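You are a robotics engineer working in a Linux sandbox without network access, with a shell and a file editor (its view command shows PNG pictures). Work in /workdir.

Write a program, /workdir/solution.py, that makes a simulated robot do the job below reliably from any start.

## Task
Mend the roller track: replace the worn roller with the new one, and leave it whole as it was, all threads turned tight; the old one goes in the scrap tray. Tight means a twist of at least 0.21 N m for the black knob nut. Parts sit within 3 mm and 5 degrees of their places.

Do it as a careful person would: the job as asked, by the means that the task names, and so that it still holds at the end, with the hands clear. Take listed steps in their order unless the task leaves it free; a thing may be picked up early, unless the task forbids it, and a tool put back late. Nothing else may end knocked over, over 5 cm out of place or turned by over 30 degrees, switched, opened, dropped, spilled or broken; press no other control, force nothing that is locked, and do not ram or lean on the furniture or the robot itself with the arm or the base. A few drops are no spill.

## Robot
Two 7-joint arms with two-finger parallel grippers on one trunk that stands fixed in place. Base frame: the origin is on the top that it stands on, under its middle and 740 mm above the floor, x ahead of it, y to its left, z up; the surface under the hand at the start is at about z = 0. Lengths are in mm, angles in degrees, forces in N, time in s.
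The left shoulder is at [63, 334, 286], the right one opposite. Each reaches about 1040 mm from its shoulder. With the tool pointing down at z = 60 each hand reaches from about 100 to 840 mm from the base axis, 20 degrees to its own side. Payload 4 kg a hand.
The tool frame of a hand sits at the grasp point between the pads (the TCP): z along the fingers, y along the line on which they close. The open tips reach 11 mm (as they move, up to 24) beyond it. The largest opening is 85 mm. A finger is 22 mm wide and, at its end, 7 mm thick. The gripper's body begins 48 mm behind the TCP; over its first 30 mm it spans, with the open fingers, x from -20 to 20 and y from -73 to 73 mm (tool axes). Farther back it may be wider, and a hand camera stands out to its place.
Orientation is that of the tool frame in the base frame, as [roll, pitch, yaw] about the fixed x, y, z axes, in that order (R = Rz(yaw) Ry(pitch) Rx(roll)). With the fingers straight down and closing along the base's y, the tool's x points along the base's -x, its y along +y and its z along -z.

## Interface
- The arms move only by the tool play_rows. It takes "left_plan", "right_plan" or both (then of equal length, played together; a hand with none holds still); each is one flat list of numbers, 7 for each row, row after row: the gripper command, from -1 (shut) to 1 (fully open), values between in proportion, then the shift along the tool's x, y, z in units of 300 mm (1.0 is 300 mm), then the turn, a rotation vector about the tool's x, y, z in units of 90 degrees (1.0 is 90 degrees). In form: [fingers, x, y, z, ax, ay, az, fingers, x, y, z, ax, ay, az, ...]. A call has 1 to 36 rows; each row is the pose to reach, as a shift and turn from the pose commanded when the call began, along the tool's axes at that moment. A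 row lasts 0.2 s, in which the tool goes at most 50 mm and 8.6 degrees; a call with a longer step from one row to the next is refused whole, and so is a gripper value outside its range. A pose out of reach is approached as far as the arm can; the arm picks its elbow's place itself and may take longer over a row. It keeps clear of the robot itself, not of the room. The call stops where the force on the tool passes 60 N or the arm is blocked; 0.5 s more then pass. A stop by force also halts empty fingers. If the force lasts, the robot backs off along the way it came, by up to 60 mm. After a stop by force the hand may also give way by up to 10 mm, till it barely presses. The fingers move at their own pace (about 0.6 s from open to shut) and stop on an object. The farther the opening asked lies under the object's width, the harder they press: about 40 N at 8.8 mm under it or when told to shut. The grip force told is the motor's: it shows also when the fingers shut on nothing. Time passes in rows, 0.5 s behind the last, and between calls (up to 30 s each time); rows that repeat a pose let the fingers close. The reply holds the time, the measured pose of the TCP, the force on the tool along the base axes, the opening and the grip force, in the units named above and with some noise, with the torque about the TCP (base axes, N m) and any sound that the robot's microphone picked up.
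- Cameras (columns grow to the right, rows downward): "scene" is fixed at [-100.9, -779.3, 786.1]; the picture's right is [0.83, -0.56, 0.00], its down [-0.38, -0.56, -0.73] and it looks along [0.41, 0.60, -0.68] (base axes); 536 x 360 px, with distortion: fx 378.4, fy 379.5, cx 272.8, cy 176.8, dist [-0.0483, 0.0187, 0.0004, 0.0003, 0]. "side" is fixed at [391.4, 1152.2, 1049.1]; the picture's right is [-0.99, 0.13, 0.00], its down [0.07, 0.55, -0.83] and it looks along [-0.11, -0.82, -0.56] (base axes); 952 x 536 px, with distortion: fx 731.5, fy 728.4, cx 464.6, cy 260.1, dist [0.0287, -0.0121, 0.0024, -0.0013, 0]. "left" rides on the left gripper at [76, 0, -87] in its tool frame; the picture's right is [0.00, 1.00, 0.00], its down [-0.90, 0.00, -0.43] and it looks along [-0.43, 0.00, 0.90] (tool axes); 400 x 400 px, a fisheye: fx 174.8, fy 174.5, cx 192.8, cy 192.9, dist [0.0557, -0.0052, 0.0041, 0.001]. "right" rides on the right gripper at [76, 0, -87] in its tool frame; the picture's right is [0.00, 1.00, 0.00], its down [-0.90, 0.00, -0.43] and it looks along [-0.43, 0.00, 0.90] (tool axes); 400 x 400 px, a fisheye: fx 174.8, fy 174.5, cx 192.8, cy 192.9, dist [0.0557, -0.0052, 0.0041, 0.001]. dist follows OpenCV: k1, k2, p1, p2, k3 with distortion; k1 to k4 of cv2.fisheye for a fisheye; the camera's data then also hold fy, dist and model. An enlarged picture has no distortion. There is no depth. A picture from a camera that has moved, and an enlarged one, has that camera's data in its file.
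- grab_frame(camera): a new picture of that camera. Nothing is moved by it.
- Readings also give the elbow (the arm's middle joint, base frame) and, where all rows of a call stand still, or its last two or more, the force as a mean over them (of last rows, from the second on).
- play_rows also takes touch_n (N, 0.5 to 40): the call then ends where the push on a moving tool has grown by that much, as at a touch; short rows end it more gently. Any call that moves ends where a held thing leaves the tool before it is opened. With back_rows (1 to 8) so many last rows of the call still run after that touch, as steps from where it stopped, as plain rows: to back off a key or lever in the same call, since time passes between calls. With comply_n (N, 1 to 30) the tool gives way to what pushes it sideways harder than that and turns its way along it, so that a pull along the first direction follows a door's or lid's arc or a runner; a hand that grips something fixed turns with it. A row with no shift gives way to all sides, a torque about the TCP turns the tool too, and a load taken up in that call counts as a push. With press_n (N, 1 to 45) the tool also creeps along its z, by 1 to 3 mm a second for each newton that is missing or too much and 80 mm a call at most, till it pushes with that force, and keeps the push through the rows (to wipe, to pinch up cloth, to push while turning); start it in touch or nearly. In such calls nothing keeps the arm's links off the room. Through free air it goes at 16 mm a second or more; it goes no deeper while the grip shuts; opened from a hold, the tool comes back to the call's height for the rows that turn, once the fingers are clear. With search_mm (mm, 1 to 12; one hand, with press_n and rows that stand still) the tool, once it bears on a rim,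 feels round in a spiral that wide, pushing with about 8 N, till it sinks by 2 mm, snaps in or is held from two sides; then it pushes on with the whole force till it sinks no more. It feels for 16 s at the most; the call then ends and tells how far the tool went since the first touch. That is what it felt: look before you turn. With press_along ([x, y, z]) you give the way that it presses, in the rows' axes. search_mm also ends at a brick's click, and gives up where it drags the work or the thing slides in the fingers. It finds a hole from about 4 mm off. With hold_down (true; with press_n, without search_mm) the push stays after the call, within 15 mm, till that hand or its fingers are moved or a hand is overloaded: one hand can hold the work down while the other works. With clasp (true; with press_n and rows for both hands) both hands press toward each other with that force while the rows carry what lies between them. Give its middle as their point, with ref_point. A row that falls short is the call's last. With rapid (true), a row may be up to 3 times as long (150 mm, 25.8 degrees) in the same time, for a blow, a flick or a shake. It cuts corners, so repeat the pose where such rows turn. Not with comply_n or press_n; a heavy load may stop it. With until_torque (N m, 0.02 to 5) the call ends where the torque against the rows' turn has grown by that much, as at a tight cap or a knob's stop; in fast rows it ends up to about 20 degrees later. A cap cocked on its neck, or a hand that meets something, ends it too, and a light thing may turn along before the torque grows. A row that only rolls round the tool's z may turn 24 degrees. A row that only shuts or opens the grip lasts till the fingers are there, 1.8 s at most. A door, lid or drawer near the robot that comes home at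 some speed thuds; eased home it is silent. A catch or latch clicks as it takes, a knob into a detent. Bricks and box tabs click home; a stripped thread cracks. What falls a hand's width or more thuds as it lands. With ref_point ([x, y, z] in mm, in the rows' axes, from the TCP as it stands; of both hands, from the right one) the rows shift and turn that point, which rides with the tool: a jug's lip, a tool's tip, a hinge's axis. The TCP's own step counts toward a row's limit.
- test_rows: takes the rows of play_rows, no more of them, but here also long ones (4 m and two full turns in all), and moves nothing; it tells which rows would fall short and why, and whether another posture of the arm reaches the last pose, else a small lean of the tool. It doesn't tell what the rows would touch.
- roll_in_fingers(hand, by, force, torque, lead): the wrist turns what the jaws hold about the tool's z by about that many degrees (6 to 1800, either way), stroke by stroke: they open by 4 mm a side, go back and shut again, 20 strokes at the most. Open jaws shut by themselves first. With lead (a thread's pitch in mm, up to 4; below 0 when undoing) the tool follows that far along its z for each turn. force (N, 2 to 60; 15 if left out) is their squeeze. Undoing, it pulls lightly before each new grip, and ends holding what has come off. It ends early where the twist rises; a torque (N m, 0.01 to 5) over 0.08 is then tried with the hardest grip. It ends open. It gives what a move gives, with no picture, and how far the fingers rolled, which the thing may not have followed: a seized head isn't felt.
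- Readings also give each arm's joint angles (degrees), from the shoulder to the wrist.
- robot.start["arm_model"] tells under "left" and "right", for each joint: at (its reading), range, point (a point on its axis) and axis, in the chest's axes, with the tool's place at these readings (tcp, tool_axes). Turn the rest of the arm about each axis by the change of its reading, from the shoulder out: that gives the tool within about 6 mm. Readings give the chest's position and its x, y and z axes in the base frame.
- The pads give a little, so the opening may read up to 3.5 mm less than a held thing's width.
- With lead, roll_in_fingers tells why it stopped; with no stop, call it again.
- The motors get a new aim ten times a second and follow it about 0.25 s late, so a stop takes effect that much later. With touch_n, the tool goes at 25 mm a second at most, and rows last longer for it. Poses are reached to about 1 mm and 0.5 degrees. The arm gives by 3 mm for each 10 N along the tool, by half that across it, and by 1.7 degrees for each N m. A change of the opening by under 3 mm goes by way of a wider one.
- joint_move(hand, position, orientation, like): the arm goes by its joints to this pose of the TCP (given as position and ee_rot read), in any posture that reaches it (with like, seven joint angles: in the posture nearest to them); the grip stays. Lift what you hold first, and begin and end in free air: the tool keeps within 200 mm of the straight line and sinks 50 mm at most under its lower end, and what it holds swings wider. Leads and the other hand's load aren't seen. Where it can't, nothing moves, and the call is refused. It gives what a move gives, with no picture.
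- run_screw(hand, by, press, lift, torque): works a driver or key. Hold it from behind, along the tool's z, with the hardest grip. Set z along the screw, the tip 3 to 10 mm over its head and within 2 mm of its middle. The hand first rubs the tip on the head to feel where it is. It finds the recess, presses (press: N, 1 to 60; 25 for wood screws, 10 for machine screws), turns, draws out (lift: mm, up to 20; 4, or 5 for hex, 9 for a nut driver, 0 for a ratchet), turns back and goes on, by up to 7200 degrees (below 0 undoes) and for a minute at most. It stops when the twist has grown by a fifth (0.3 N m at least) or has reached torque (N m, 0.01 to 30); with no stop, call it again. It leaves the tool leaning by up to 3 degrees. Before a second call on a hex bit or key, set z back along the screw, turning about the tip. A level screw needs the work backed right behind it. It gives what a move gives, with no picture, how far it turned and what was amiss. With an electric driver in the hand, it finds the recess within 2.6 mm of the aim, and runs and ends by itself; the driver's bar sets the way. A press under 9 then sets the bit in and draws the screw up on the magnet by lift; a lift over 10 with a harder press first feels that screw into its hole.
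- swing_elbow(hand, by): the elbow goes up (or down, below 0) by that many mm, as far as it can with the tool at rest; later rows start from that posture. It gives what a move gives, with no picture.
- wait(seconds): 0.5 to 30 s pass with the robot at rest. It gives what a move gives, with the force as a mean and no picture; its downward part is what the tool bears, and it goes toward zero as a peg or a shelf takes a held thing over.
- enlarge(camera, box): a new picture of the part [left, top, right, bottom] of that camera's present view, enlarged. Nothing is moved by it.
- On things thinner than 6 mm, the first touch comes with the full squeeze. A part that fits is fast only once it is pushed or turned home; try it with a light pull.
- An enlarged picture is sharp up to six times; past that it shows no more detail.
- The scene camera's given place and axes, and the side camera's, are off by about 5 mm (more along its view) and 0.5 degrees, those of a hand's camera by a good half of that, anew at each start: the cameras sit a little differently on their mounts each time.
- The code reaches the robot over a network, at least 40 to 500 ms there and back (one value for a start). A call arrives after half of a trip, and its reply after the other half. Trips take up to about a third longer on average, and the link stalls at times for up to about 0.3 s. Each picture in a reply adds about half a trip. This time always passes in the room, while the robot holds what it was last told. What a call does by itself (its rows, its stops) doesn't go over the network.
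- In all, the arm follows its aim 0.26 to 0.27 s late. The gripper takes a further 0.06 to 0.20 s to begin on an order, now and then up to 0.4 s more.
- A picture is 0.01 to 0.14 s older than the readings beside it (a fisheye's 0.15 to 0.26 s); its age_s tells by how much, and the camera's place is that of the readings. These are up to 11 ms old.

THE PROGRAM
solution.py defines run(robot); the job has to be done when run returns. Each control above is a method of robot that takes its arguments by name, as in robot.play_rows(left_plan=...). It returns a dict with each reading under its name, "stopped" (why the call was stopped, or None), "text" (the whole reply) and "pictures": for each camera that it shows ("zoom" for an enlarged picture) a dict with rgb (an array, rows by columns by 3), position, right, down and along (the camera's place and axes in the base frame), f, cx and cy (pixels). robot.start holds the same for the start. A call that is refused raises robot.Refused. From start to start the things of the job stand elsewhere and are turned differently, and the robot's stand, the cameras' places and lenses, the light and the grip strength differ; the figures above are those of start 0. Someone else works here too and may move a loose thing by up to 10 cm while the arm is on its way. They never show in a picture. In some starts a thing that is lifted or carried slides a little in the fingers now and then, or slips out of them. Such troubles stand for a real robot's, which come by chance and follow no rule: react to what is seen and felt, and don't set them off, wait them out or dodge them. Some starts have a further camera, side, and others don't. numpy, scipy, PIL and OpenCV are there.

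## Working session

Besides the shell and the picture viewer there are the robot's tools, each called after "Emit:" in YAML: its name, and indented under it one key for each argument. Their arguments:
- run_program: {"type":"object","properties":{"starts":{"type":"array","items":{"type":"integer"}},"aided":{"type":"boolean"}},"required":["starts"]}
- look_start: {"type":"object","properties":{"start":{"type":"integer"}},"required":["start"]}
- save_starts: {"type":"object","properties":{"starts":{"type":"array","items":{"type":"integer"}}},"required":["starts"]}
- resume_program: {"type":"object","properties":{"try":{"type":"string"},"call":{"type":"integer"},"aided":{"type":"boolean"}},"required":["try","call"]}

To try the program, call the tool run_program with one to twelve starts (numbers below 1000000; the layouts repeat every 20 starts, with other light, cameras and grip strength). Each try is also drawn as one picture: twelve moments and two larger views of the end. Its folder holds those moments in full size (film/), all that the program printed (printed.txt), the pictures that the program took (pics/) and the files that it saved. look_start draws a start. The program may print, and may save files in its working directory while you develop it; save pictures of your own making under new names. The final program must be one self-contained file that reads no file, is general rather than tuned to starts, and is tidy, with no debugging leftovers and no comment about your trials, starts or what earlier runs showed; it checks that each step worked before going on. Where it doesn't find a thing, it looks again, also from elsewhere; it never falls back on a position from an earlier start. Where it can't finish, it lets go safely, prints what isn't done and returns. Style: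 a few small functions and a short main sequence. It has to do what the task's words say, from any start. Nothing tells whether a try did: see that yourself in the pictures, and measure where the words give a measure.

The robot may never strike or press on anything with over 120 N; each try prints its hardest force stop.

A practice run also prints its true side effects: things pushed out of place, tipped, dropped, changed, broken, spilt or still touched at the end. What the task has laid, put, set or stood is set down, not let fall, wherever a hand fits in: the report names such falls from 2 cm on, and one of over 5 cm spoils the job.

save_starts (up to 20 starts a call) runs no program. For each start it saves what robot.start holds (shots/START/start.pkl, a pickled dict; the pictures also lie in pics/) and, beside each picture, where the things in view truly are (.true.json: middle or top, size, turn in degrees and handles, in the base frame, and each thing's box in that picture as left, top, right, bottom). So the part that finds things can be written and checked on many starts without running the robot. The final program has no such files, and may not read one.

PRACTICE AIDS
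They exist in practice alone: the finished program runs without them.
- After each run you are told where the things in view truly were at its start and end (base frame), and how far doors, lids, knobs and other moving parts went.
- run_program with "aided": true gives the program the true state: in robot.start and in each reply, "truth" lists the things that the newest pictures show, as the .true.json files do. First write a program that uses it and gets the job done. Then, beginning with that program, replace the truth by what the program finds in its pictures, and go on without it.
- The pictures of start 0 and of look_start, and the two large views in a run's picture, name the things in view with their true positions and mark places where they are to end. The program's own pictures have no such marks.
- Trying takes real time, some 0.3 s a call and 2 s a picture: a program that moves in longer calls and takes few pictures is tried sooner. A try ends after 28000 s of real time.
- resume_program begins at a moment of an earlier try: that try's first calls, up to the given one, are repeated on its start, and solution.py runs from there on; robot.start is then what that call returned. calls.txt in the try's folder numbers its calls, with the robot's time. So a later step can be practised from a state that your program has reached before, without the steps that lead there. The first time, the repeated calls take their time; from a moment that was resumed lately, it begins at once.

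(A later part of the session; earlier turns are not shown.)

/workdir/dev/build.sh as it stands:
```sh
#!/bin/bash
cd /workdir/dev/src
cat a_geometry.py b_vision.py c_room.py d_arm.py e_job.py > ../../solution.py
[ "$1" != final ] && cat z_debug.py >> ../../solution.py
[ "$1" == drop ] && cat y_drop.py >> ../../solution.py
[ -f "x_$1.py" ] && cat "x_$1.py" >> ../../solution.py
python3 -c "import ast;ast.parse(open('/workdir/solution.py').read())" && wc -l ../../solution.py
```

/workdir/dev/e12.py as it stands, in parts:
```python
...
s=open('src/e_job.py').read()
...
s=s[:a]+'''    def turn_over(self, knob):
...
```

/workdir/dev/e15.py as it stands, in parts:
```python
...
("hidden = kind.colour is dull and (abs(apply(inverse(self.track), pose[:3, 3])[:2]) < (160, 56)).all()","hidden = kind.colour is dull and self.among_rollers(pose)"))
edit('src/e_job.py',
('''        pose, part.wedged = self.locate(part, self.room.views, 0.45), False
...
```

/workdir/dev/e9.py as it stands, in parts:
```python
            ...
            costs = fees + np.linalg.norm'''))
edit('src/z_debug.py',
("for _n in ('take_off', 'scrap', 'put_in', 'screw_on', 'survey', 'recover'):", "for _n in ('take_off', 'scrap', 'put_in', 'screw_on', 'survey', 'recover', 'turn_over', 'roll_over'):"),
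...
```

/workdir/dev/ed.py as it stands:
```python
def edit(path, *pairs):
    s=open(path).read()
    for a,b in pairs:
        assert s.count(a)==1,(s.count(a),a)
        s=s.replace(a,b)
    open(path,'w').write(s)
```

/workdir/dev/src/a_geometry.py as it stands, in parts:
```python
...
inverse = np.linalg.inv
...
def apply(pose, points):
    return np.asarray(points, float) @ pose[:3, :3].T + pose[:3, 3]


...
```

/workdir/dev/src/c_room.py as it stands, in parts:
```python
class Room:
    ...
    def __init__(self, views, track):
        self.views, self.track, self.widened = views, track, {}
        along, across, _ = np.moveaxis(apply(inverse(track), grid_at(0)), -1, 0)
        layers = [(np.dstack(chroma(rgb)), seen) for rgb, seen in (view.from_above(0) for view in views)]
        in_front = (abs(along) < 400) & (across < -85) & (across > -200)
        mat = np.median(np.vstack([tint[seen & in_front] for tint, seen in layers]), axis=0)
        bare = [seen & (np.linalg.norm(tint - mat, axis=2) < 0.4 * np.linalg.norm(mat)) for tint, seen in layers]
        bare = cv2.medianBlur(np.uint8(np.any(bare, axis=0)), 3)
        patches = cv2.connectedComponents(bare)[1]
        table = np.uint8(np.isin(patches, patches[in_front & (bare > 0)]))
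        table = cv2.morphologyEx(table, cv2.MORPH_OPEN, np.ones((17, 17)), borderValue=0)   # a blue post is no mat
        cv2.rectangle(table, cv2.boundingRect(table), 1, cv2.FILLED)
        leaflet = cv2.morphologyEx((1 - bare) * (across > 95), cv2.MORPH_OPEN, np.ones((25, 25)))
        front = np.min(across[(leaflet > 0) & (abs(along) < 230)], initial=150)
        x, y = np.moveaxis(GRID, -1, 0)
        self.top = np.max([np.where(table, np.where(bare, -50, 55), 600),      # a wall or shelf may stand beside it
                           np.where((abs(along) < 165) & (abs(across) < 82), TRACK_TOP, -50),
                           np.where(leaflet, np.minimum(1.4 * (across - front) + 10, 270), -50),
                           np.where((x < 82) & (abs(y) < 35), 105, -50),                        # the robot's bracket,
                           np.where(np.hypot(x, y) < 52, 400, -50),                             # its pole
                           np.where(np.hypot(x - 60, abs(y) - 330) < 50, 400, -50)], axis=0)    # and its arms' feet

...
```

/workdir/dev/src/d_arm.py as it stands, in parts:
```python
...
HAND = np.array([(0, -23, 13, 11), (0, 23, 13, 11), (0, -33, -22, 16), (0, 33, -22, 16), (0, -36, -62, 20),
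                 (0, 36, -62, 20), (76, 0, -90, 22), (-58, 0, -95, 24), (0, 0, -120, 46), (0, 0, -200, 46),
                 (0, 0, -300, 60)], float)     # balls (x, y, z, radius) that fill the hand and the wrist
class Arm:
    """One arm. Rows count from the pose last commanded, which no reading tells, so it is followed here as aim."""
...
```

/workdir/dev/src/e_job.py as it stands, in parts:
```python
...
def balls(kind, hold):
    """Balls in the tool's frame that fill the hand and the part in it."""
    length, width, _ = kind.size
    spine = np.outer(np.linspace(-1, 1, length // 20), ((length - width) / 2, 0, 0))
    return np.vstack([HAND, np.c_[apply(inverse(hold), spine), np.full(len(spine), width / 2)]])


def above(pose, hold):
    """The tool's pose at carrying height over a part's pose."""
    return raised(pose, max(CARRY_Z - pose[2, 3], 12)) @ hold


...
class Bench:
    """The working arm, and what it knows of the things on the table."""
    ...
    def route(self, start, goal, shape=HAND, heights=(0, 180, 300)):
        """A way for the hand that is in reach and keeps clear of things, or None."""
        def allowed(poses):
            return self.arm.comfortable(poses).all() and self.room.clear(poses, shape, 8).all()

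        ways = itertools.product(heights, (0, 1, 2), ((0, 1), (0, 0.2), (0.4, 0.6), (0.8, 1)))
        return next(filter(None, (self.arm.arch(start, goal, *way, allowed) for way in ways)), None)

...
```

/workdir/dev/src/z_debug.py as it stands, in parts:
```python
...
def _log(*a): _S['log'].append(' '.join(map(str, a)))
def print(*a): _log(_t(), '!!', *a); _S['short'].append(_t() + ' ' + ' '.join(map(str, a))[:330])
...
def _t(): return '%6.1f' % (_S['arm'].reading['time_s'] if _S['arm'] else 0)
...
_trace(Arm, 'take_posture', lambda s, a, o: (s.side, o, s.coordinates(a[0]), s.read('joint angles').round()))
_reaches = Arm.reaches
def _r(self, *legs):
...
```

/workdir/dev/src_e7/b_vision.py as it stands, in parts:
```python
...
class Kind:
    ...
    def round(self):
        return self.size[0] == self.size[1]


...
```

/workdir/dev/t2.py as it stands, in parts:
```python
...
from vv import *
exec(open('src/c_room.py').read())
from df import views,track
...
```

View /tmp/a.png

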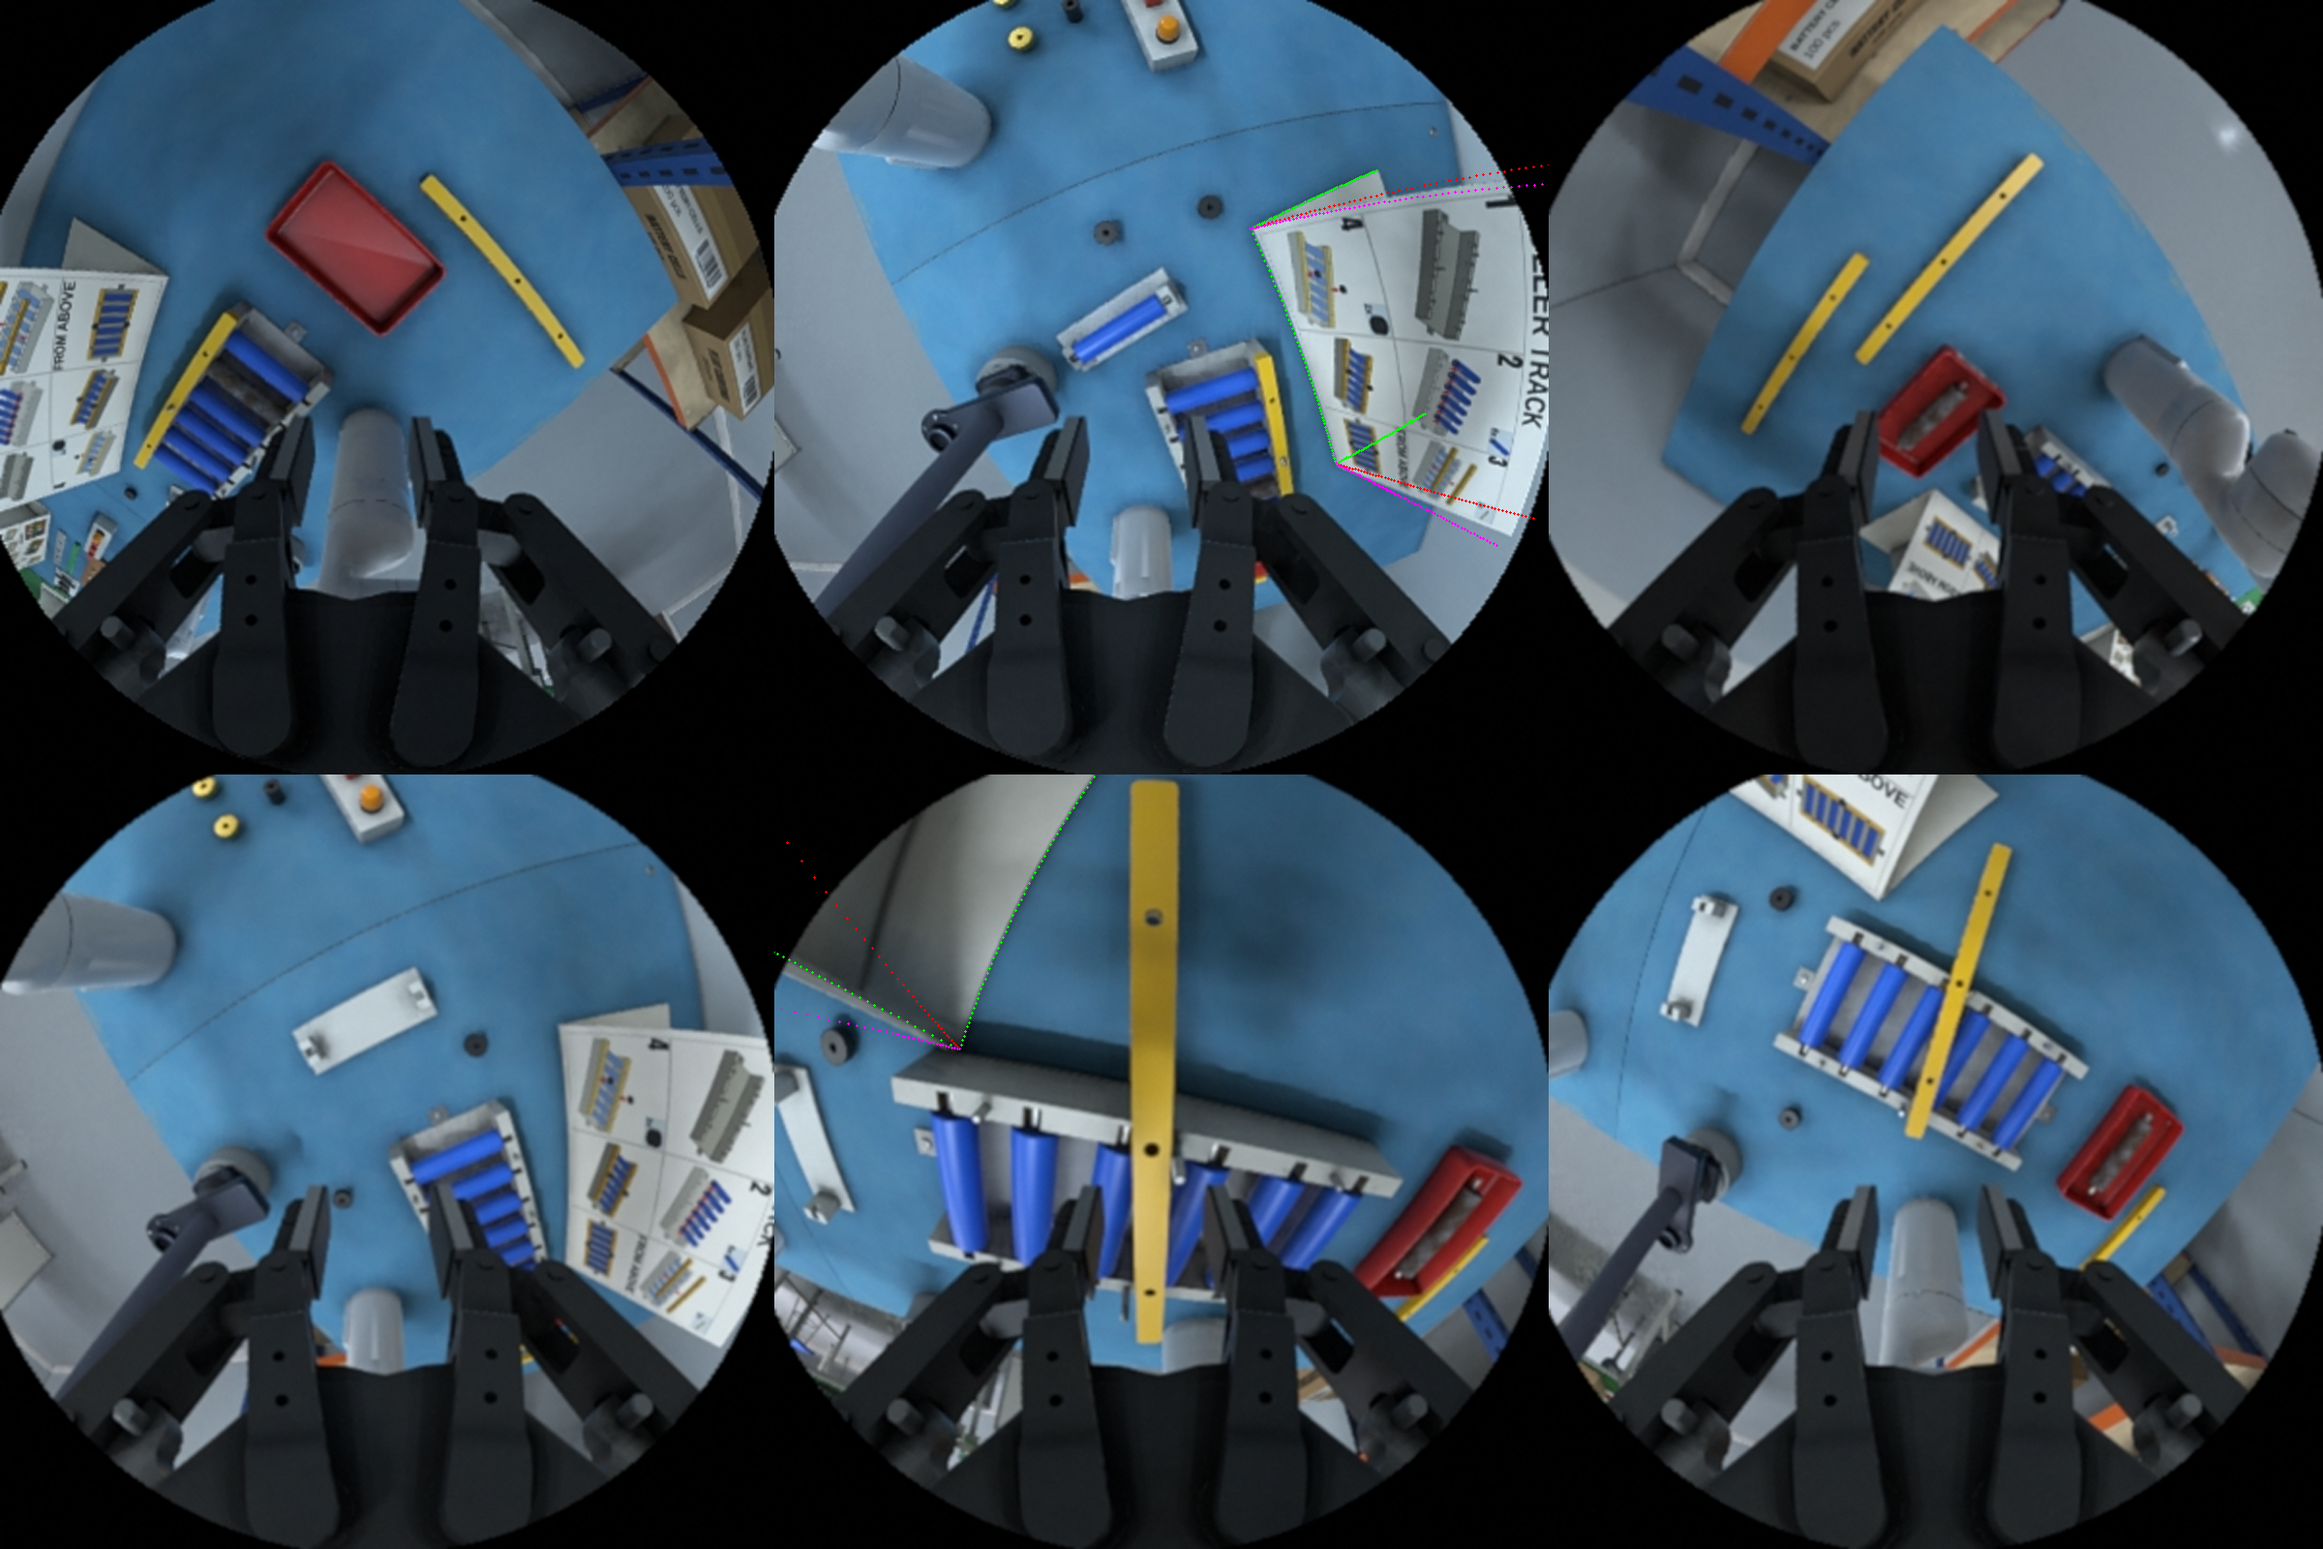

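```bash
cd /workdir/dev; cat > e16.py <<'E'
from ed import edit
edit('src/c_room.py',("np.minimum(1.4 * (across - front) + 10, 270)","np.minimum(2 * (across - front) + 15, 270)"))
edit('src/e_job.py',("        ways = itertools.product(heights, (0, 1, 2), ((0, 1), (0, 0.2), (0.4, 0.6), (0.8, 1)))\n",
"        turnings = ((0, 1), (0, 0.6), (0.4, 1), (0, 0.2), (0.4, 0.6), (0.8, 1))\n        ways = itertools.product(heights, (0, 1, 2), turnings)\n"))
E
python3 e16.py; cat mock.py
```

```text
"""A crude kinematic stand-in for the robot: only for catching Python errors and looking at plans."""
import sys,os,importlib.util,itertools; sys.path.insert(0,'/workdir/dev')
import numpy as np,cv2
from cam import load; from tr import truth
spec=importlib.util.spec_from_file_location('sol','/workdir/solution.py'); S=importlib.util.module_from_spec(spec); sys.modules['sol']=S; spec.loader.exec_module(S)
from scipy.spatial.transform import Rotation as Rot
class Refused(Exception): pass
class Mock:
    Refused=Refused
    def __init__(s,k):
        s.start=d=load(k); s.t=0; s.calls=0
        s.P={n:S.frame(d[n+'_position'],*d[n+'_ee_rot'][::-1]) for n in ('left','right')}
        s.cmd=dict(s.P); s.gap={'left':85,'right':85}; s.held=None; s.tz=0
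        s.mount={n:S.inverse(s.P[n])@S.View(d['pictures'][n]).pose for n in s.P}
        T=truth(k); s.obj=[]; c=np.mean([t['centre'] for t in T if t['name']=='black knob nut'],0); s.c=c
        add=lambda name,solid,col,pose,w=0:s.obj.append(dict(name=name,solid=solid,col=col,pose=pose,w=w,turn=0))
        add('frame',S.box(320,154,20),(120,120,125),S.frame((c[0],c[1],10),-90))
        for y in (-68,68):
            add('wall',S.box(320,18,20)+(0,0,6),(150,150,150),S.frame((c[0]+y,c[1],30),-90))
            add('rail',S.RAIL.solids[0],(190,160,50),S.frame((c[0]+y,c[1],54),-90),18)
            add('knob',np.vstack([S.ring(28)+(0,0,7.5),S.ring(26)+(0,0,0)]),(45,45,48),S.frame((c[0]+y,c[1],69.5),-90),27); s.obj[-1]['home']=s.obj[-1]['pose']
        add('mat',S.box(880,2000,0),(75,120,148),S.frame((325,c[1]+390,-0.01))); s.obj[-1]['low']=2
        add('other',S.box(250,400,30),(150,110,80),S.frame((280,c[1]+700,15)))
        for y in S.SLOTS: add('roller',S.ROLLER.solids[0],(80,72,66) if y==-75 else (50,85,175),S.frame((c[0],c[1]+y,36)),28)
        for t in T:
            if t['name']=='roller' and t['centre'][2]<32:
                add('roller',S.ROLLER.solids[0],(50,85,175),S.frame(t['centre'],t['yaw']+90),28); add('rest',S.box(160,60,8),(170,170,175),S.frame((*t['centre'][:2],4),t['yaw']+90))
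            if t['name']=='leaflet': add('leaflet',np.array([(x,y,z) for x in(-210,210) for y,z in((-96,0),(96,0),(96,265))],float),(220,220,215),S.frame((*t['centre'][:2],0),t['yaw']))
        tr=[t for t in T if t['name']=='scrap tray'] or [dict(centre=(c[0]+10,c[1]-300),yaw=-90)]
        add('tray',S.box(180,110,4),(170,50,50),S.frame((*tr[0]['centre'][:2],33),tr[0]['yaw']+90)); s.obj[-1]['low']=1
    def read(s,stopped=None):
        r=dict(stopped=stopped,text='',time_s=s.t); s.calls+=1
        for n in s.P:
            r.update({n+'_position':s.P[n][:3,3].tolist(),n+'_ee_rot':Rot.from_matrix(s.P[n][:3,:3]).as_euler('xyz',degrees=True).tolist(),n+'_finger_gap':s.gap[n],n+'_contact_force':[0,0,0],n+'_ft_torque':[0,0,s.tz],n+'_joint angles':[np.degrees(np.arctan2(s.P[n][1,3]+330,s.P[n][0,3]-60))]*7})
        return r
    def wait(s,seconds): s.t+=seconds+.3; return s.read()
    def joint_move(s,hand,position,orientation,like): s.P[hand]=s.cmd[hand]=S.frame(position,*orientation[::-1]); s.t+=8; return s.read()
    def test_rows(s,**k): assert len(list(k.values())[0])<=36*7; return dict(text='every row is in reach')
    def play_rows(s,left_plan=None,right_plan=None,touch_n=None,until_torque=None,press_n=None,**k):
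        n='left' if left_plan else 'right'; rows=np.reshape(left_plan or right_plan,(-1,7)); assert len(rows)<=36
        base=s.cmd[n]; last=np.eye(4); s.t+=.8
        for r in rows:
            M=S.motion(np.r_[r[1:4]*300,r[4:]*90]); d=S.vector_of(S.inverse(last)@M); last=M; s.t+=.2
            roll=np.abs(d[:5]).max()<1e-2
            if np.linalg.norm(d[:3])>50 or np.linalg.norm(d[3:])>(24 if roll else 8.6): raise Refused(str(d))
            new=base@M; dyaw=S.wrap(S.yaw_of(new)-S.yaw_of(s.cmd[n])); s.cmd[n]=s.P[n]=new; g=(r[0]+1)*42.5
            if g>10: 
                if s.held and s.held['name']=='knob' and S.distance(s.held['pose'],s.held['home'])<14 and s.held['turn']>=2160: s.held['turn']=2159; s.held['pose']=S.raised(s.held['home'],6)
                s.held=None; s.gap[n]=g; s.tz=0
            elif not s.held:
                tip=S.apply(new,(0,0,19)); o=[o for o in s.obj if o['w'] and (abs(S.apply(S.inverse(o['pose']),tip))<np.ptp(o['solid'],axis=0)/2+4).all()]
                if o: s.held=o[0]; s.rel=S.inverse(new)@o[0]['pose']
                s.gap[n]=o[0]['w'] if o else 0
            h=s.held
            if h and h['name']=='knob' and h['turn']<2160:
                h['turn']+=dyaw; h['pose']=S.raised(h['home'],h['turn']/360); s.tz=max(0,-h['turn']*.01) if dyaw<=0 else 0
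                s.P[n]=S.raised(new,(h['pose']-new@s.rel)[2,3]*.8)
                if until_torque and s.tz>until_torque: s.cmd[n]=s.P[n]; return s.read('torque')
            elif h: h['pose']=new@s.rel
        h=s.held
        if touch_n and h and s.cmd[n][2,3]<base[2,3]-10:
            s.cmd[n]=s.P[n]=S.raised(s.P[n],5); h['pose']=S.raised(h['pose'],5); return s.read('touch')
        return s.read()
    def grab_frame(s,camera):
        cam=s.P[camera]@s.mount[camera]; pic=dict(s.start['pictures'][camera],position=cam[:3,3],right=cam[:3,0],down=cam[:3,1],along=cam[:3,2]); v=S.View(pic)
        im=np.zeros((1600,1600,3),np.uint8); im[:]=(110,110,110)
        for o in sorted(s.obj,key=lambda o:-o['low'] if o.get('low') else o['pose'][2,3]):
            rays=S.apply(o['pose'],o['solid'])-v.pose[:3,3]; cs=o['solid'][cv2.convexHull((rays[:,:2]/np.maximum(-rays[:,2:],1)).astype(np.float32),returnPoints=False).ravel()]
            pts=np.vstack([np.linspace(a,b,30) for a,b in zip(cs,np.roll(cs,-1,0))]); px,_=v.project(S.apply(o['pose'],pts))
            cv2.fillPoly(im,[(px*64+24).astype(np.int32)],o['col'],8,4)
            for h in {'rail':S.RAIL.holes,'knob':S.KNOB.holes}.get(o['name'],()):
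                cv2.fillPoly(im,[(v.project(S.apply(o['pose'],S.ring(7.2)+h))[0]*64+24).astype(np.int32)],(10,10,10),8,4)
        pic['rgb']=cv2.resize(im,(400,400),interpolation=cv2.INTER_AREA); s.t+=.5; return dict(pictures={camera:pic})
if __name__=='__main__':
    for k in sys.argv[1:]:
        import time; t=time.time(); os.makedirs(f'/tmp/mock/{k}',exist_ok=True); os.chdir(f'/tmp/mock/{k}')
        m=Mock(int(k)); print('=====',k); S._S.update(n=0,log=[],short=[]); S.run(m); print('time %.0f calls %d real %.0f'%(m.t,m.calls,time.time()-t))
```

```bash
cd /workdir/dev; python3 - <<'E'
from ed import edit
edit('mock.py',("((-96,0),(96,0),(96,265))","((-96,0),(96,0),(40,265))"),
("            h=s.held\n            if h and h['name']=='knob' and h['turn']<2160:","            s.near(new)\n            h=s.held\n            if h and h['name']=='knob' and h['turn']<2160:"),
("    def wait(s,seconds)","""    def near(s,tool):
        L=[o for o in s.obj if o['name']=='leaflet' and abs(o['pose'][1,3]-s.c[1])<300][0]['pose']
        pts=np.c_[S.apply(tool,S.HAND[:,:3]),S.HAND[:,3]]
        if s.held: pts=np.vstack([pts,np.c_[S.apply(tool@s.rel,s.held['solid']),np.zeros(len(s.held['solid']))]])
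        q=S.apply(S.inverse(L),pts[:,:3])-(0,-96.5,0); u=np.array([136.5,265])/298
        t=np.clip(q[:,1:]@u,0,298); d=np.sqrt(((q[:,1:]-t[:,None]*u)**2).sum(1)+np.maximum(abs(q[:,0])-210,0)**2)-pts[:,3]
        s.best=min(getattr(s,'best',(999,)),(round(d.min()),int(d.argmin()),round(s.t),s.held['name'] if s.held else '',tool[:3,3].round().tolist()))
        if s.held: s.high=max(getattr(s,'high',0),round((tool@s.rel)[2,3]))
    def wait(s,seconds)"""),
("print('time %.0f calls %d real %.0f'%(m.t,m.calls,time.time()-t))","print('time %.0f calls %d real %.0f'%(m.t,m.calls,time.time()-t),'leaflet',m.best,'highest',m.high)"))
edit('src/z_debug.py',("_reaches = Arm.reaches","""_carry0 = Bench.carry
def _c0(self, target):
    r = self.route(self.arm.aim, above(target, self.hold), balls(self.held.kind, self.hold))
    if r is None: print('NO ROUTE', self.held.name)
    else: _log(_t(), '  route', len(r), 'top %.0f' % max(p[2, 3] for p in r))
    return _carry0(self, target)
Bench.carry = _c0
_reaches = Arm.reaches"""))
E
./build.sh debug; bash mockall.sh
```

```text
1159 ../../solution.py
===== 0
time 1166 calls 272 real 31 leaflet (40, 13, 439, 'rail', [277.0, -475.0, 122.0]) highest 100
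===== 1
time 1185 calls 284 real 32 leaflet (57, 6, 825, '', [364.0, -476.0, 26.0]) highest 100
===== 2
time 1019 calls 241 real 28 leaflet (60, 6, 486, 'roller', [303.0, -310.0, 30.0]) highest 100
===== 3
time 1021 calls 240 real 34 leaflet (15, 13, 412, 'rail', [311.0, 80.0, 120.0]) highest 100
===== 4
time 1186 calls 284 real 33 leaflet (35, 0, 1, '', [536.0, -33.0, 316.0]) highest 100
===== 5
time 1176 calls 278 real 37 leaflet (94, 6, 827, '', [364.0, -524.0, 26.0]) highest 100
===== 6
time 1016 calls 240 real 31 leaflet (33, 6, 223, 'knob', [358.0, -10.0, 88.0]) highest 100
===== 7
time 1179 calls 278 real 36 leaflet (30, 7, 400, 'knob', [304.0, 148.0, 21.0]) highest 100
===== 8
time 1179 calls 278 real 32 leaflet (51, 0, 1, '', [538.0, -17.0, 320.0]) highest 100
===== 9
time 1184 calls 283 real 32 leaflet (41, 13, 512, 'rail', [307.0, -271.0, 120.0]) highest 100
===== 10
time 1162 calls 272 real 30 leaflet (45, 13, 501, 'rail', [355.0, -410.0, 120.0]) highest 100
===== 11
time 1189 calls 284 real 32 leaflet (3, 13, 516, 'rail', [361.0, -85.0, 120.0]) highest 100
===== 12
time 1185 calls 284 real 30 leaflet (55, 6, 641, 'roller', [389.0, -124.0, 117.0]) highest 100
===== 13
time 1187 calls 284 real 40 leaflet (18, 17, 515, 'rail', [305.0, -161.0, 120.0]) highest 100
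===== 14
time 1183 calls 282 real 38 leaflet (49, 6, 628, '', [341.0, -43.0, 45.0]) highest 100
===== 15
time 1019 calls 241 real 32 leaflet (57, 6, 843, 'knob', [358.0, -10.0, 89.0]) highest 100
===== 16
time 1021 calls 240 real 32 leaflet (53, 1, 1, '', [541.0, 54.0, 342.0]) highest 100
===== 17
time 1186 calls 284 real 34 leaflet (51, 6, 826, '', [304.0, -176.0, 26.0]) highest 100
===== 18
time 1012 calls 239 real 30 leaflet (83, 13, 346, 'rail', [319.0, -261.0, 120.0]) highest 100
===== 19
time 1172 calls 277 real 34 leaflet (56, 49, 639, 'roller', [371.0, -263.0, 115.0]) highest 100
```

```bash
cd /workdir/dev; wc -l src/*; cat build.sh; cat mockall.sh; cat src/c_room*
```

```text
   90 src/a_geometry.py
  193 src/b_vision.py
   79 src/c_room.py
  161 src/d_arm.py
  550 src/e_job.py
  133 src/motion0.py
   13 src/x_flip.py
   14 src/x_resume.py
   26 src/y_drop.py
   86 src/z_debug.py
 1345 total
#!/bin/bash
cd /workdir/dev/src
cat a_geometry.py b_vision.py c_room.py d_arm.py e_job.py > ../../solution.py
[ "$1" != final ] && cat z_debug.py >> ../../solution.py
[ "$1" == drop ] && cat y_drop.py >> ../../solution.py
[ -f "x_$1.py" ] && cat "x_$1.py" >> ../../solution.py
python3 -c "import ast;ast.parse(open('/workdir/solution.py').read())" && wc -l ../../solution.py
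cd /workdir/dev
(OMP_NUM_THREADS=1 python3 mock.py 0 1 2 3 4 5 6 7 8 9 > /tmp/mA.txt 2>&1 &  OMP_NUM_THREADS=1 python3 mock.py 10 11 12 13 14 15 16 17 18 19 > /tmp/mB.txt 2>&1; wait); cat /tmp/mA.txt /tmp/mB.txt | grep -v '^END' | grep -v '^ *$' | cut -c1-160 | uniq -f1


class Room:
    """What a set of pictures tells about the table: how high things stand on it, and where a loose thing lies."""

    def __init__(self, views, track):
        self.views, self.track, self.widened = views, track, {}
        along, across, _ = np.moveaxis(apply(inverse(track), grid_at(0)), -1, 0)
        layers = [(np.dstack(chroma(rgb)), seen) for rgb, seen in (view.from_above(0) for view in views)]
        in_front = (abs(along) < 400) & (across < -85) & (across > -200)
        mat = np.median(np.vstack([tint[seen & in_front] for tint, seen in layers]), axis=0)
        bare = [seen & (np.linalg.norm(tint - mat, axis=2) < 0.4 * np.linalg.norm(mat)) for tint, seen in layers]
        bare = cv2.medianBlur(np.uint8(np.any(bare, axis=0)), 3)
        patches = cv2.connectedComponents(bare)[1]
        table = np.uint8(np.isin(patches, patches[in_front & (bare > 0)]))
        table = cv2.morphologyEx(table, cv2.MORPH_OPEN, np.ones((17, 17)), borderValue=0)   # a blue post is no mat
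        cv2.rectangle(table, cv2.boundingRect(table), 1, cv2.FILLED)
        leaflet = cv2.morphologyEx((1 - bare) * (across > 95), cv2.MORPH_OPEN, np.ones((25, 25)))
        front = np.min(across[(leaflet > 0) & (abs(along) < 230)], initial=150)
        x, y = np.moveaxis(GRID, -1, 0)
        self.top = np.max([np.where(table, np.where(bare, -50, 55), 600),      # a wall or shelf may stand beside it
                           np.where((abs(along) < 165) & (abs(across) < 82), TRACK_TOP, -50),
                           np.where(leaflet, np.minimum(2 * (across - front) + 15, 270), -50),
                           np.where((x < 82) & (abs(y) < 35), 105, -50),                        # the robot's bracket,
                           np.where(np.hypot(x, y) < 52, 400, -50),                             # its pole
                           np.where(np.hypot(x - 60, abs(y) - 330) < 50, 400, -50)], axis=0)    # and its arms' feet

    def height(self, points, radius):
        """The top of the highest thing within radius of each point."""
        size = 2 * round(radius / CELL) + 1
        if size not in self.widened:
            disc = cv2.getStructuringElement(cv2.MORPH_ELLIPSE, (size, size))
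            self.widened[size] = cv2.dilate(self.top.astype(np.float32), disc)
        cells = np.clip(np.round((points[..., :2] - GRID[0, 0]) / CELL).astype(int), 0, np.array(self.top.shape) - 1)
        return self.widened[size][cells[..., 0], cells[..., 1]]

    def clear(self, poses, balls, margin):
        """For each pose, whether the balls that ride with it stay above all things within margin of them."""
        poses = np.asarray(poses)
        middles = [poses[:, :3] @ np.r_[ball[:3], 1] for ball in balls]
        return np.all([middle[:, 2] - radius > self.height(middle, radius + margin)
                       for middle, radius in zip(middles, balls[:, 3])], axis=0)

    def among_rollers(self, pose):
        return (abs(apply(inverse(self.track), pose[:3, 3])[:2]) < (160, 56)).all()

    def change(self, earlier, points):
        """For each row of points, how much its look differs from that in earlier pictures from the same places."""
        total, count = 0, 1e-6
        for old in earlier:
            new = min(self.views, key=lambda view: distance(view.pose, old.pose))
            (pixels, seen), (pixels_now, _) = old.project(points), new.project(points)
            change = abs(np.log((new.sample(pixels_now) + 10) / (old.sample(pixels) + 10))).mean(axis=2)
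            total, count = total + (np.minimum(change, 0.3) * seen).sum(axis=1), count + seen.sum(axis=1)
        return total / count

    def locate(self, kind, last, others, views, least):
        """The pose of a thing that was last seen at last, if at all, and is none of the others; or None."""
        def possible(pose):
            hidden = kind.colour is dull and self.among_rollers(pose)
            taken = any(np.hypot(*(pose - other)[:2, 3]) < 20 for other in others)
            return self.height(pose[:3, 3], 0) < 100 and not hidden and not taken

        def rated(guess, spread=LYING, doubt=0.0):
            pose, _, support = fit(views, kind, guess, spread)
            if last is not None:
                doubt += max(np.hypot(*(pose - last)[:2, 3]) - 110, 0) / 500
            return (support - doubt) * possible(pose), pose

        found = [(0, None) if last is None or last[2, 3] > TRACK_TOP else rated(last)]
        for level in kind.levels if found[0][0] < 0.7 else ():
            guesses = [guess for guess in filter(possible, candidates(views, kind, level))
                       if kind is RAIL or (level > 30) == (self.height(guess[:3, 3], 0) == TRACK_TOP)]
            found += [rated(guess) for guess in guesses[:4]] + [rated(guess, ASKEW, 0.2) for guess in guesses[:1]]
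        rating, pose = max(found, key=lambda entry: entry[0])
        if rating < least:
            return None
        turn = 0 if last is None else wrap(yaw_of(last) - yaw_of(pose))
        return at_least(pose, kind.levels[0]) @ frame(yaw=turn if kind is KNOB else 180 * (abs(turn) > 90))
```

```bash
cd /workdir/dev; cat src/d_arm*
```

```text
# ---------------------------------------------------------------- the arm

DOWN = frame(roll=180)
WRIST = np.array([0, 0, -310, 1.0])
OPEN, SHUT = 38.0, 0.0
HAND = np.array([(0, -23, 13, 11), (0, 23, 13, 11), (0, -33, -22, 16), (0, 33, -22, 16), (0, -36, -62, 20),
                 (0, 36, -62, 20), (76, 0, -90, 22), (-58, 0, -95, 24), (0, 0, -120, 46), (0, 0, -200, 46),
                 (0, 0, -300, 60)], float)     # balls (x, y, z, radius) that fill the hand and the wrist


class Arm:
    """One arm. Rows count from the pose last commanded, which no reading tells, so it is followed here as aim."""

    def __init__(self, robot, side):
        self.robot, self.side, self.reading = robot, side, robot.start
        self.shoulder = np.array([60, 330 if side == "left" else -330, 285.0])
        self.aim, self.checks, self.opening = self.pose, 1, OPEN
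        self.correction = np.eye(4)

    def read(self, name):
        return np.array(self.reading[f"{self.side}_{name}"], float)

    @property
    def pose(self):
        return frame(self.read("position"), *self.read("ee_rot")[::-1])

    def look(self):
        picture = self.robot.grab_frame(camera=self.side)["pictures"][self.side]
        return View(picture, self.correction, self.read("finger_gap"))

    def holds(self, kind):
        return -5 < self.read("finger_gap") - kind.size[1] < 1.6

    def twist(self, centre):
        """The torque against tightening, about the upright axis through centre."""
        lever = (self.read("position") - centre) / 1000
        return (self.read("ft_torque") + np.cross(lever, self.read("contact_force")))[2]

    # ---- reach

    def azimuth(self, point):
        return np.degrees(np.arctan2(point[..., 1] - self.shoulder[1], point[..., 0] - self.shoulder[0]))

    def comfortable(self, poses):
        """For each pose, whether the elbow and the last joint stay well inside their ranges."""
        poses = np.asarray(poses)
        wrists = poses[..., :3, :] @ WRIST
        span = np.linalg.norm(wrists - self.shoulder, axis=-1)
        return (span > 248) & (span < 715) & (abs(wrap(yaw_of(poses) - self.azimuth(wrists))) < 150)

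    def reaches(self, *legs):
        """Asks the robot whether it can follow these lists of poses, one after the other."""
        poses = [pose for leg in legs for pose in leg[::-(len(leg) * len(legs) // 36 + 1)][::-1]]
        return "every row is in reach" in self.robot.test_rows(**self.plan(poses, [OPEN] * 36))["text"]

    def lifted(self, pose, z):
        """The pose at height z or above, drawn toward the shoulder if it would be out of reach up there."""
        pose = at_least(pose, z)
        x, y, up = pose[:3] @ WRIST - self.shoulder
        excess = min(np.sqrt(max(714 ** 2 - up ** 2, 0)) / np.hypot(x, y) - 1, 0)
        return frame((x * excess, y * excess, 0)) @ pose

    # ---- ways

    def coordinates(self, pose):
        """Position, heading, lean and tilt, with the heading counted the way the last joint can turn."""
        angles = Rotation.from_matrix((pose @ DOWN)[:3, :3]).as_euler("ZYX", degrees=True)
        outward = self.azimuth(pose[:3] @ WRIST)
        return np.r_[pose[:3, 3], outward + wrap(angles[0] - outward), angles[1:]]

    def way(self, start, goal, step=35, bend=0, turning=(0, 1)):
        """Poses, one for each row, from start to goal: bent round the shoulder, and turning over a part of the way."""
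        a, b, share = self.coordinates(start), self.coordinates(goal), np.linspace(0, 1, 51)
        path = a + (b - a) * np.repeat([share, ramp(share, *turning)], 3, axis=0).T
        plane = (path[:, :2] - self.shoulder[:2]) @ (1, 1j)
        detour = bend * (plane[0] * (plane[-1] / plane[0]) ** share - plane)
        path[:, :2] += np.c_[detour.real, detour.imag]
        moves = np.diff(path, axis=0, prepend=path[:1])
        rows = np.cumsum(np.maximum(np.linalg.norm(moves[:, :3], axis=1) / step, abs(moves[:, 3:]).sum(axis=1) / 8))
        path = np.transpose([np.interp(steps(0, rows[-1], 1), rows, column) for column in path.T])
        poses = np.tile(np.eye(4), (len(path), 1, 1))
        poses[:, :3, :3] = Rotation.from_euler("ZYX", path[:, 3:], degrees=True).as_matrix()
        poses[:, :3, 3] = path[:, :3]
        return list(poses @ DOWN)

    def arch(self, start, goal, z, bend=1, turning=(0, 1), allowed=len):
        """A way that goes across at height z or above; None if that part of it is not allowed."""
        ends = [self.lifted(pose, z) for pose in (start, goal)]
        across = self.way(*ends, 30, bend, turning)
        return self.way(start, ends[0]) + across + self.way(ends[1], goal) if allowed(across) else None

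    # ---- moving

    def plan(self, poses, openings):
        rows, turn = [], np.zeros(3)
        for pose, opening in zip(poses, openings):
            shift, short = np.split(vector_of(inverse(self.aim) @ pose), 2)
            long = short * (1 - 360 / max(np.linalg.norm(short), 1e-6))
            turn = min(short, long, key=lambda option: np.linalg.norm(option - turn))
            rows.append([opening / 42.5 - 1, *shift / 300, *turn / 90])
        return {f"{self.side}_plan": np.round(rows, 6).ravel().tolist()}

    def follow(self, poses, openings=None, **options):
        """Plays the poses as rows. Gives False if something stopped the arm."""
        openings = openings or [self.opening] * len(poses)
        for k in range(0, len(poses), 36):
            self.reading = self.robot.play_rows(**self.plan(poses[k:k + 36], openings[k:]), **options)
            self.aim, self.opening = poses[k:k + 36][-1], openings[k:k + 36][-1]
            short = mismatch(self.aim, self.pose) > (2 if "out of reach" in self.reading["text"] else 10)
            if self.reading["stopped"] or "press_n" in options or short:
                self.aim, self.checks = self.pose, 1
                return False
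        return True

    def glide(self, poses):
        """Follows poses through free air, and lets the reading at the end trim the aim."""
        if not self.follow(poses + poses[-1:]):
            raise Unfinished("the arm did not get where it was sent")
        self.checks = min(self.checks + 1, 6)
        self.aim = self.aim @ motion(vector_of(inverse(self.aim) @ self.pose) / self.checks)

    def move(self, goal, step=35):
        self.glide(self.way(self.aim, goal, step))

    def feel(self, goal, force, step=5):
        """Moves slowly and stops at a touch. Gives False if there was one."""
        return self.follow(self.way(self.aim, goal, step), touch_n=force)

    def press(self, poses, force, **options):
        """Plays the poses while pushing straight down."""
        self.follow(poses, press_n=force, press_along=(-self.aim[2, :3]).tolist(), **options)

    def fingers(self, opening):
        self.follow([self.aim], [opening])

    def take_posture(self, pose):
        """Goes by the joints to a high pose, with the elbow up. Gives False if the robot finds no way."""
        sign = 1 if self.side == "right" else -1
        outward, heading = self.azimuth(pose[:3] @ WRIST), self.coordinates(pose)[3]
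        try:
            self.reading = self.robot.joint_move(
                hand=self.side, position=pose[:3, 3].tolist(),
                orientation=Rotation.from_matrix(pose[:3, :3]).as_euler("xyz", degrees=True).tolist(),
                like=[sign * outward, 10, 0, 95, 0, 75, sign * (heading - outward)])
        except self.robot.Refused:
            return False
        self.aim, self.checks = (self.pose, 1) if distance(pose, self.pose) > 3 else (pose, 6)
        return True

    def travel(self, pose):
        """Takes the empty hand up and across to a high pose, or as near as it gets.

        It goes by the joints, since in rows the elbow drifts aside till the first joint is at its end.
        """
        if self.aim[2, 3] < pose[2, 3] - 10:
            self.follow(self.way(self.aim, self.lifted(self.aim, pose[2, 3])))
        if not self.take_posture(pose):
            self.follow(self.way(self.aim, pose, bend=1))
            self.take_posture(pose)
```

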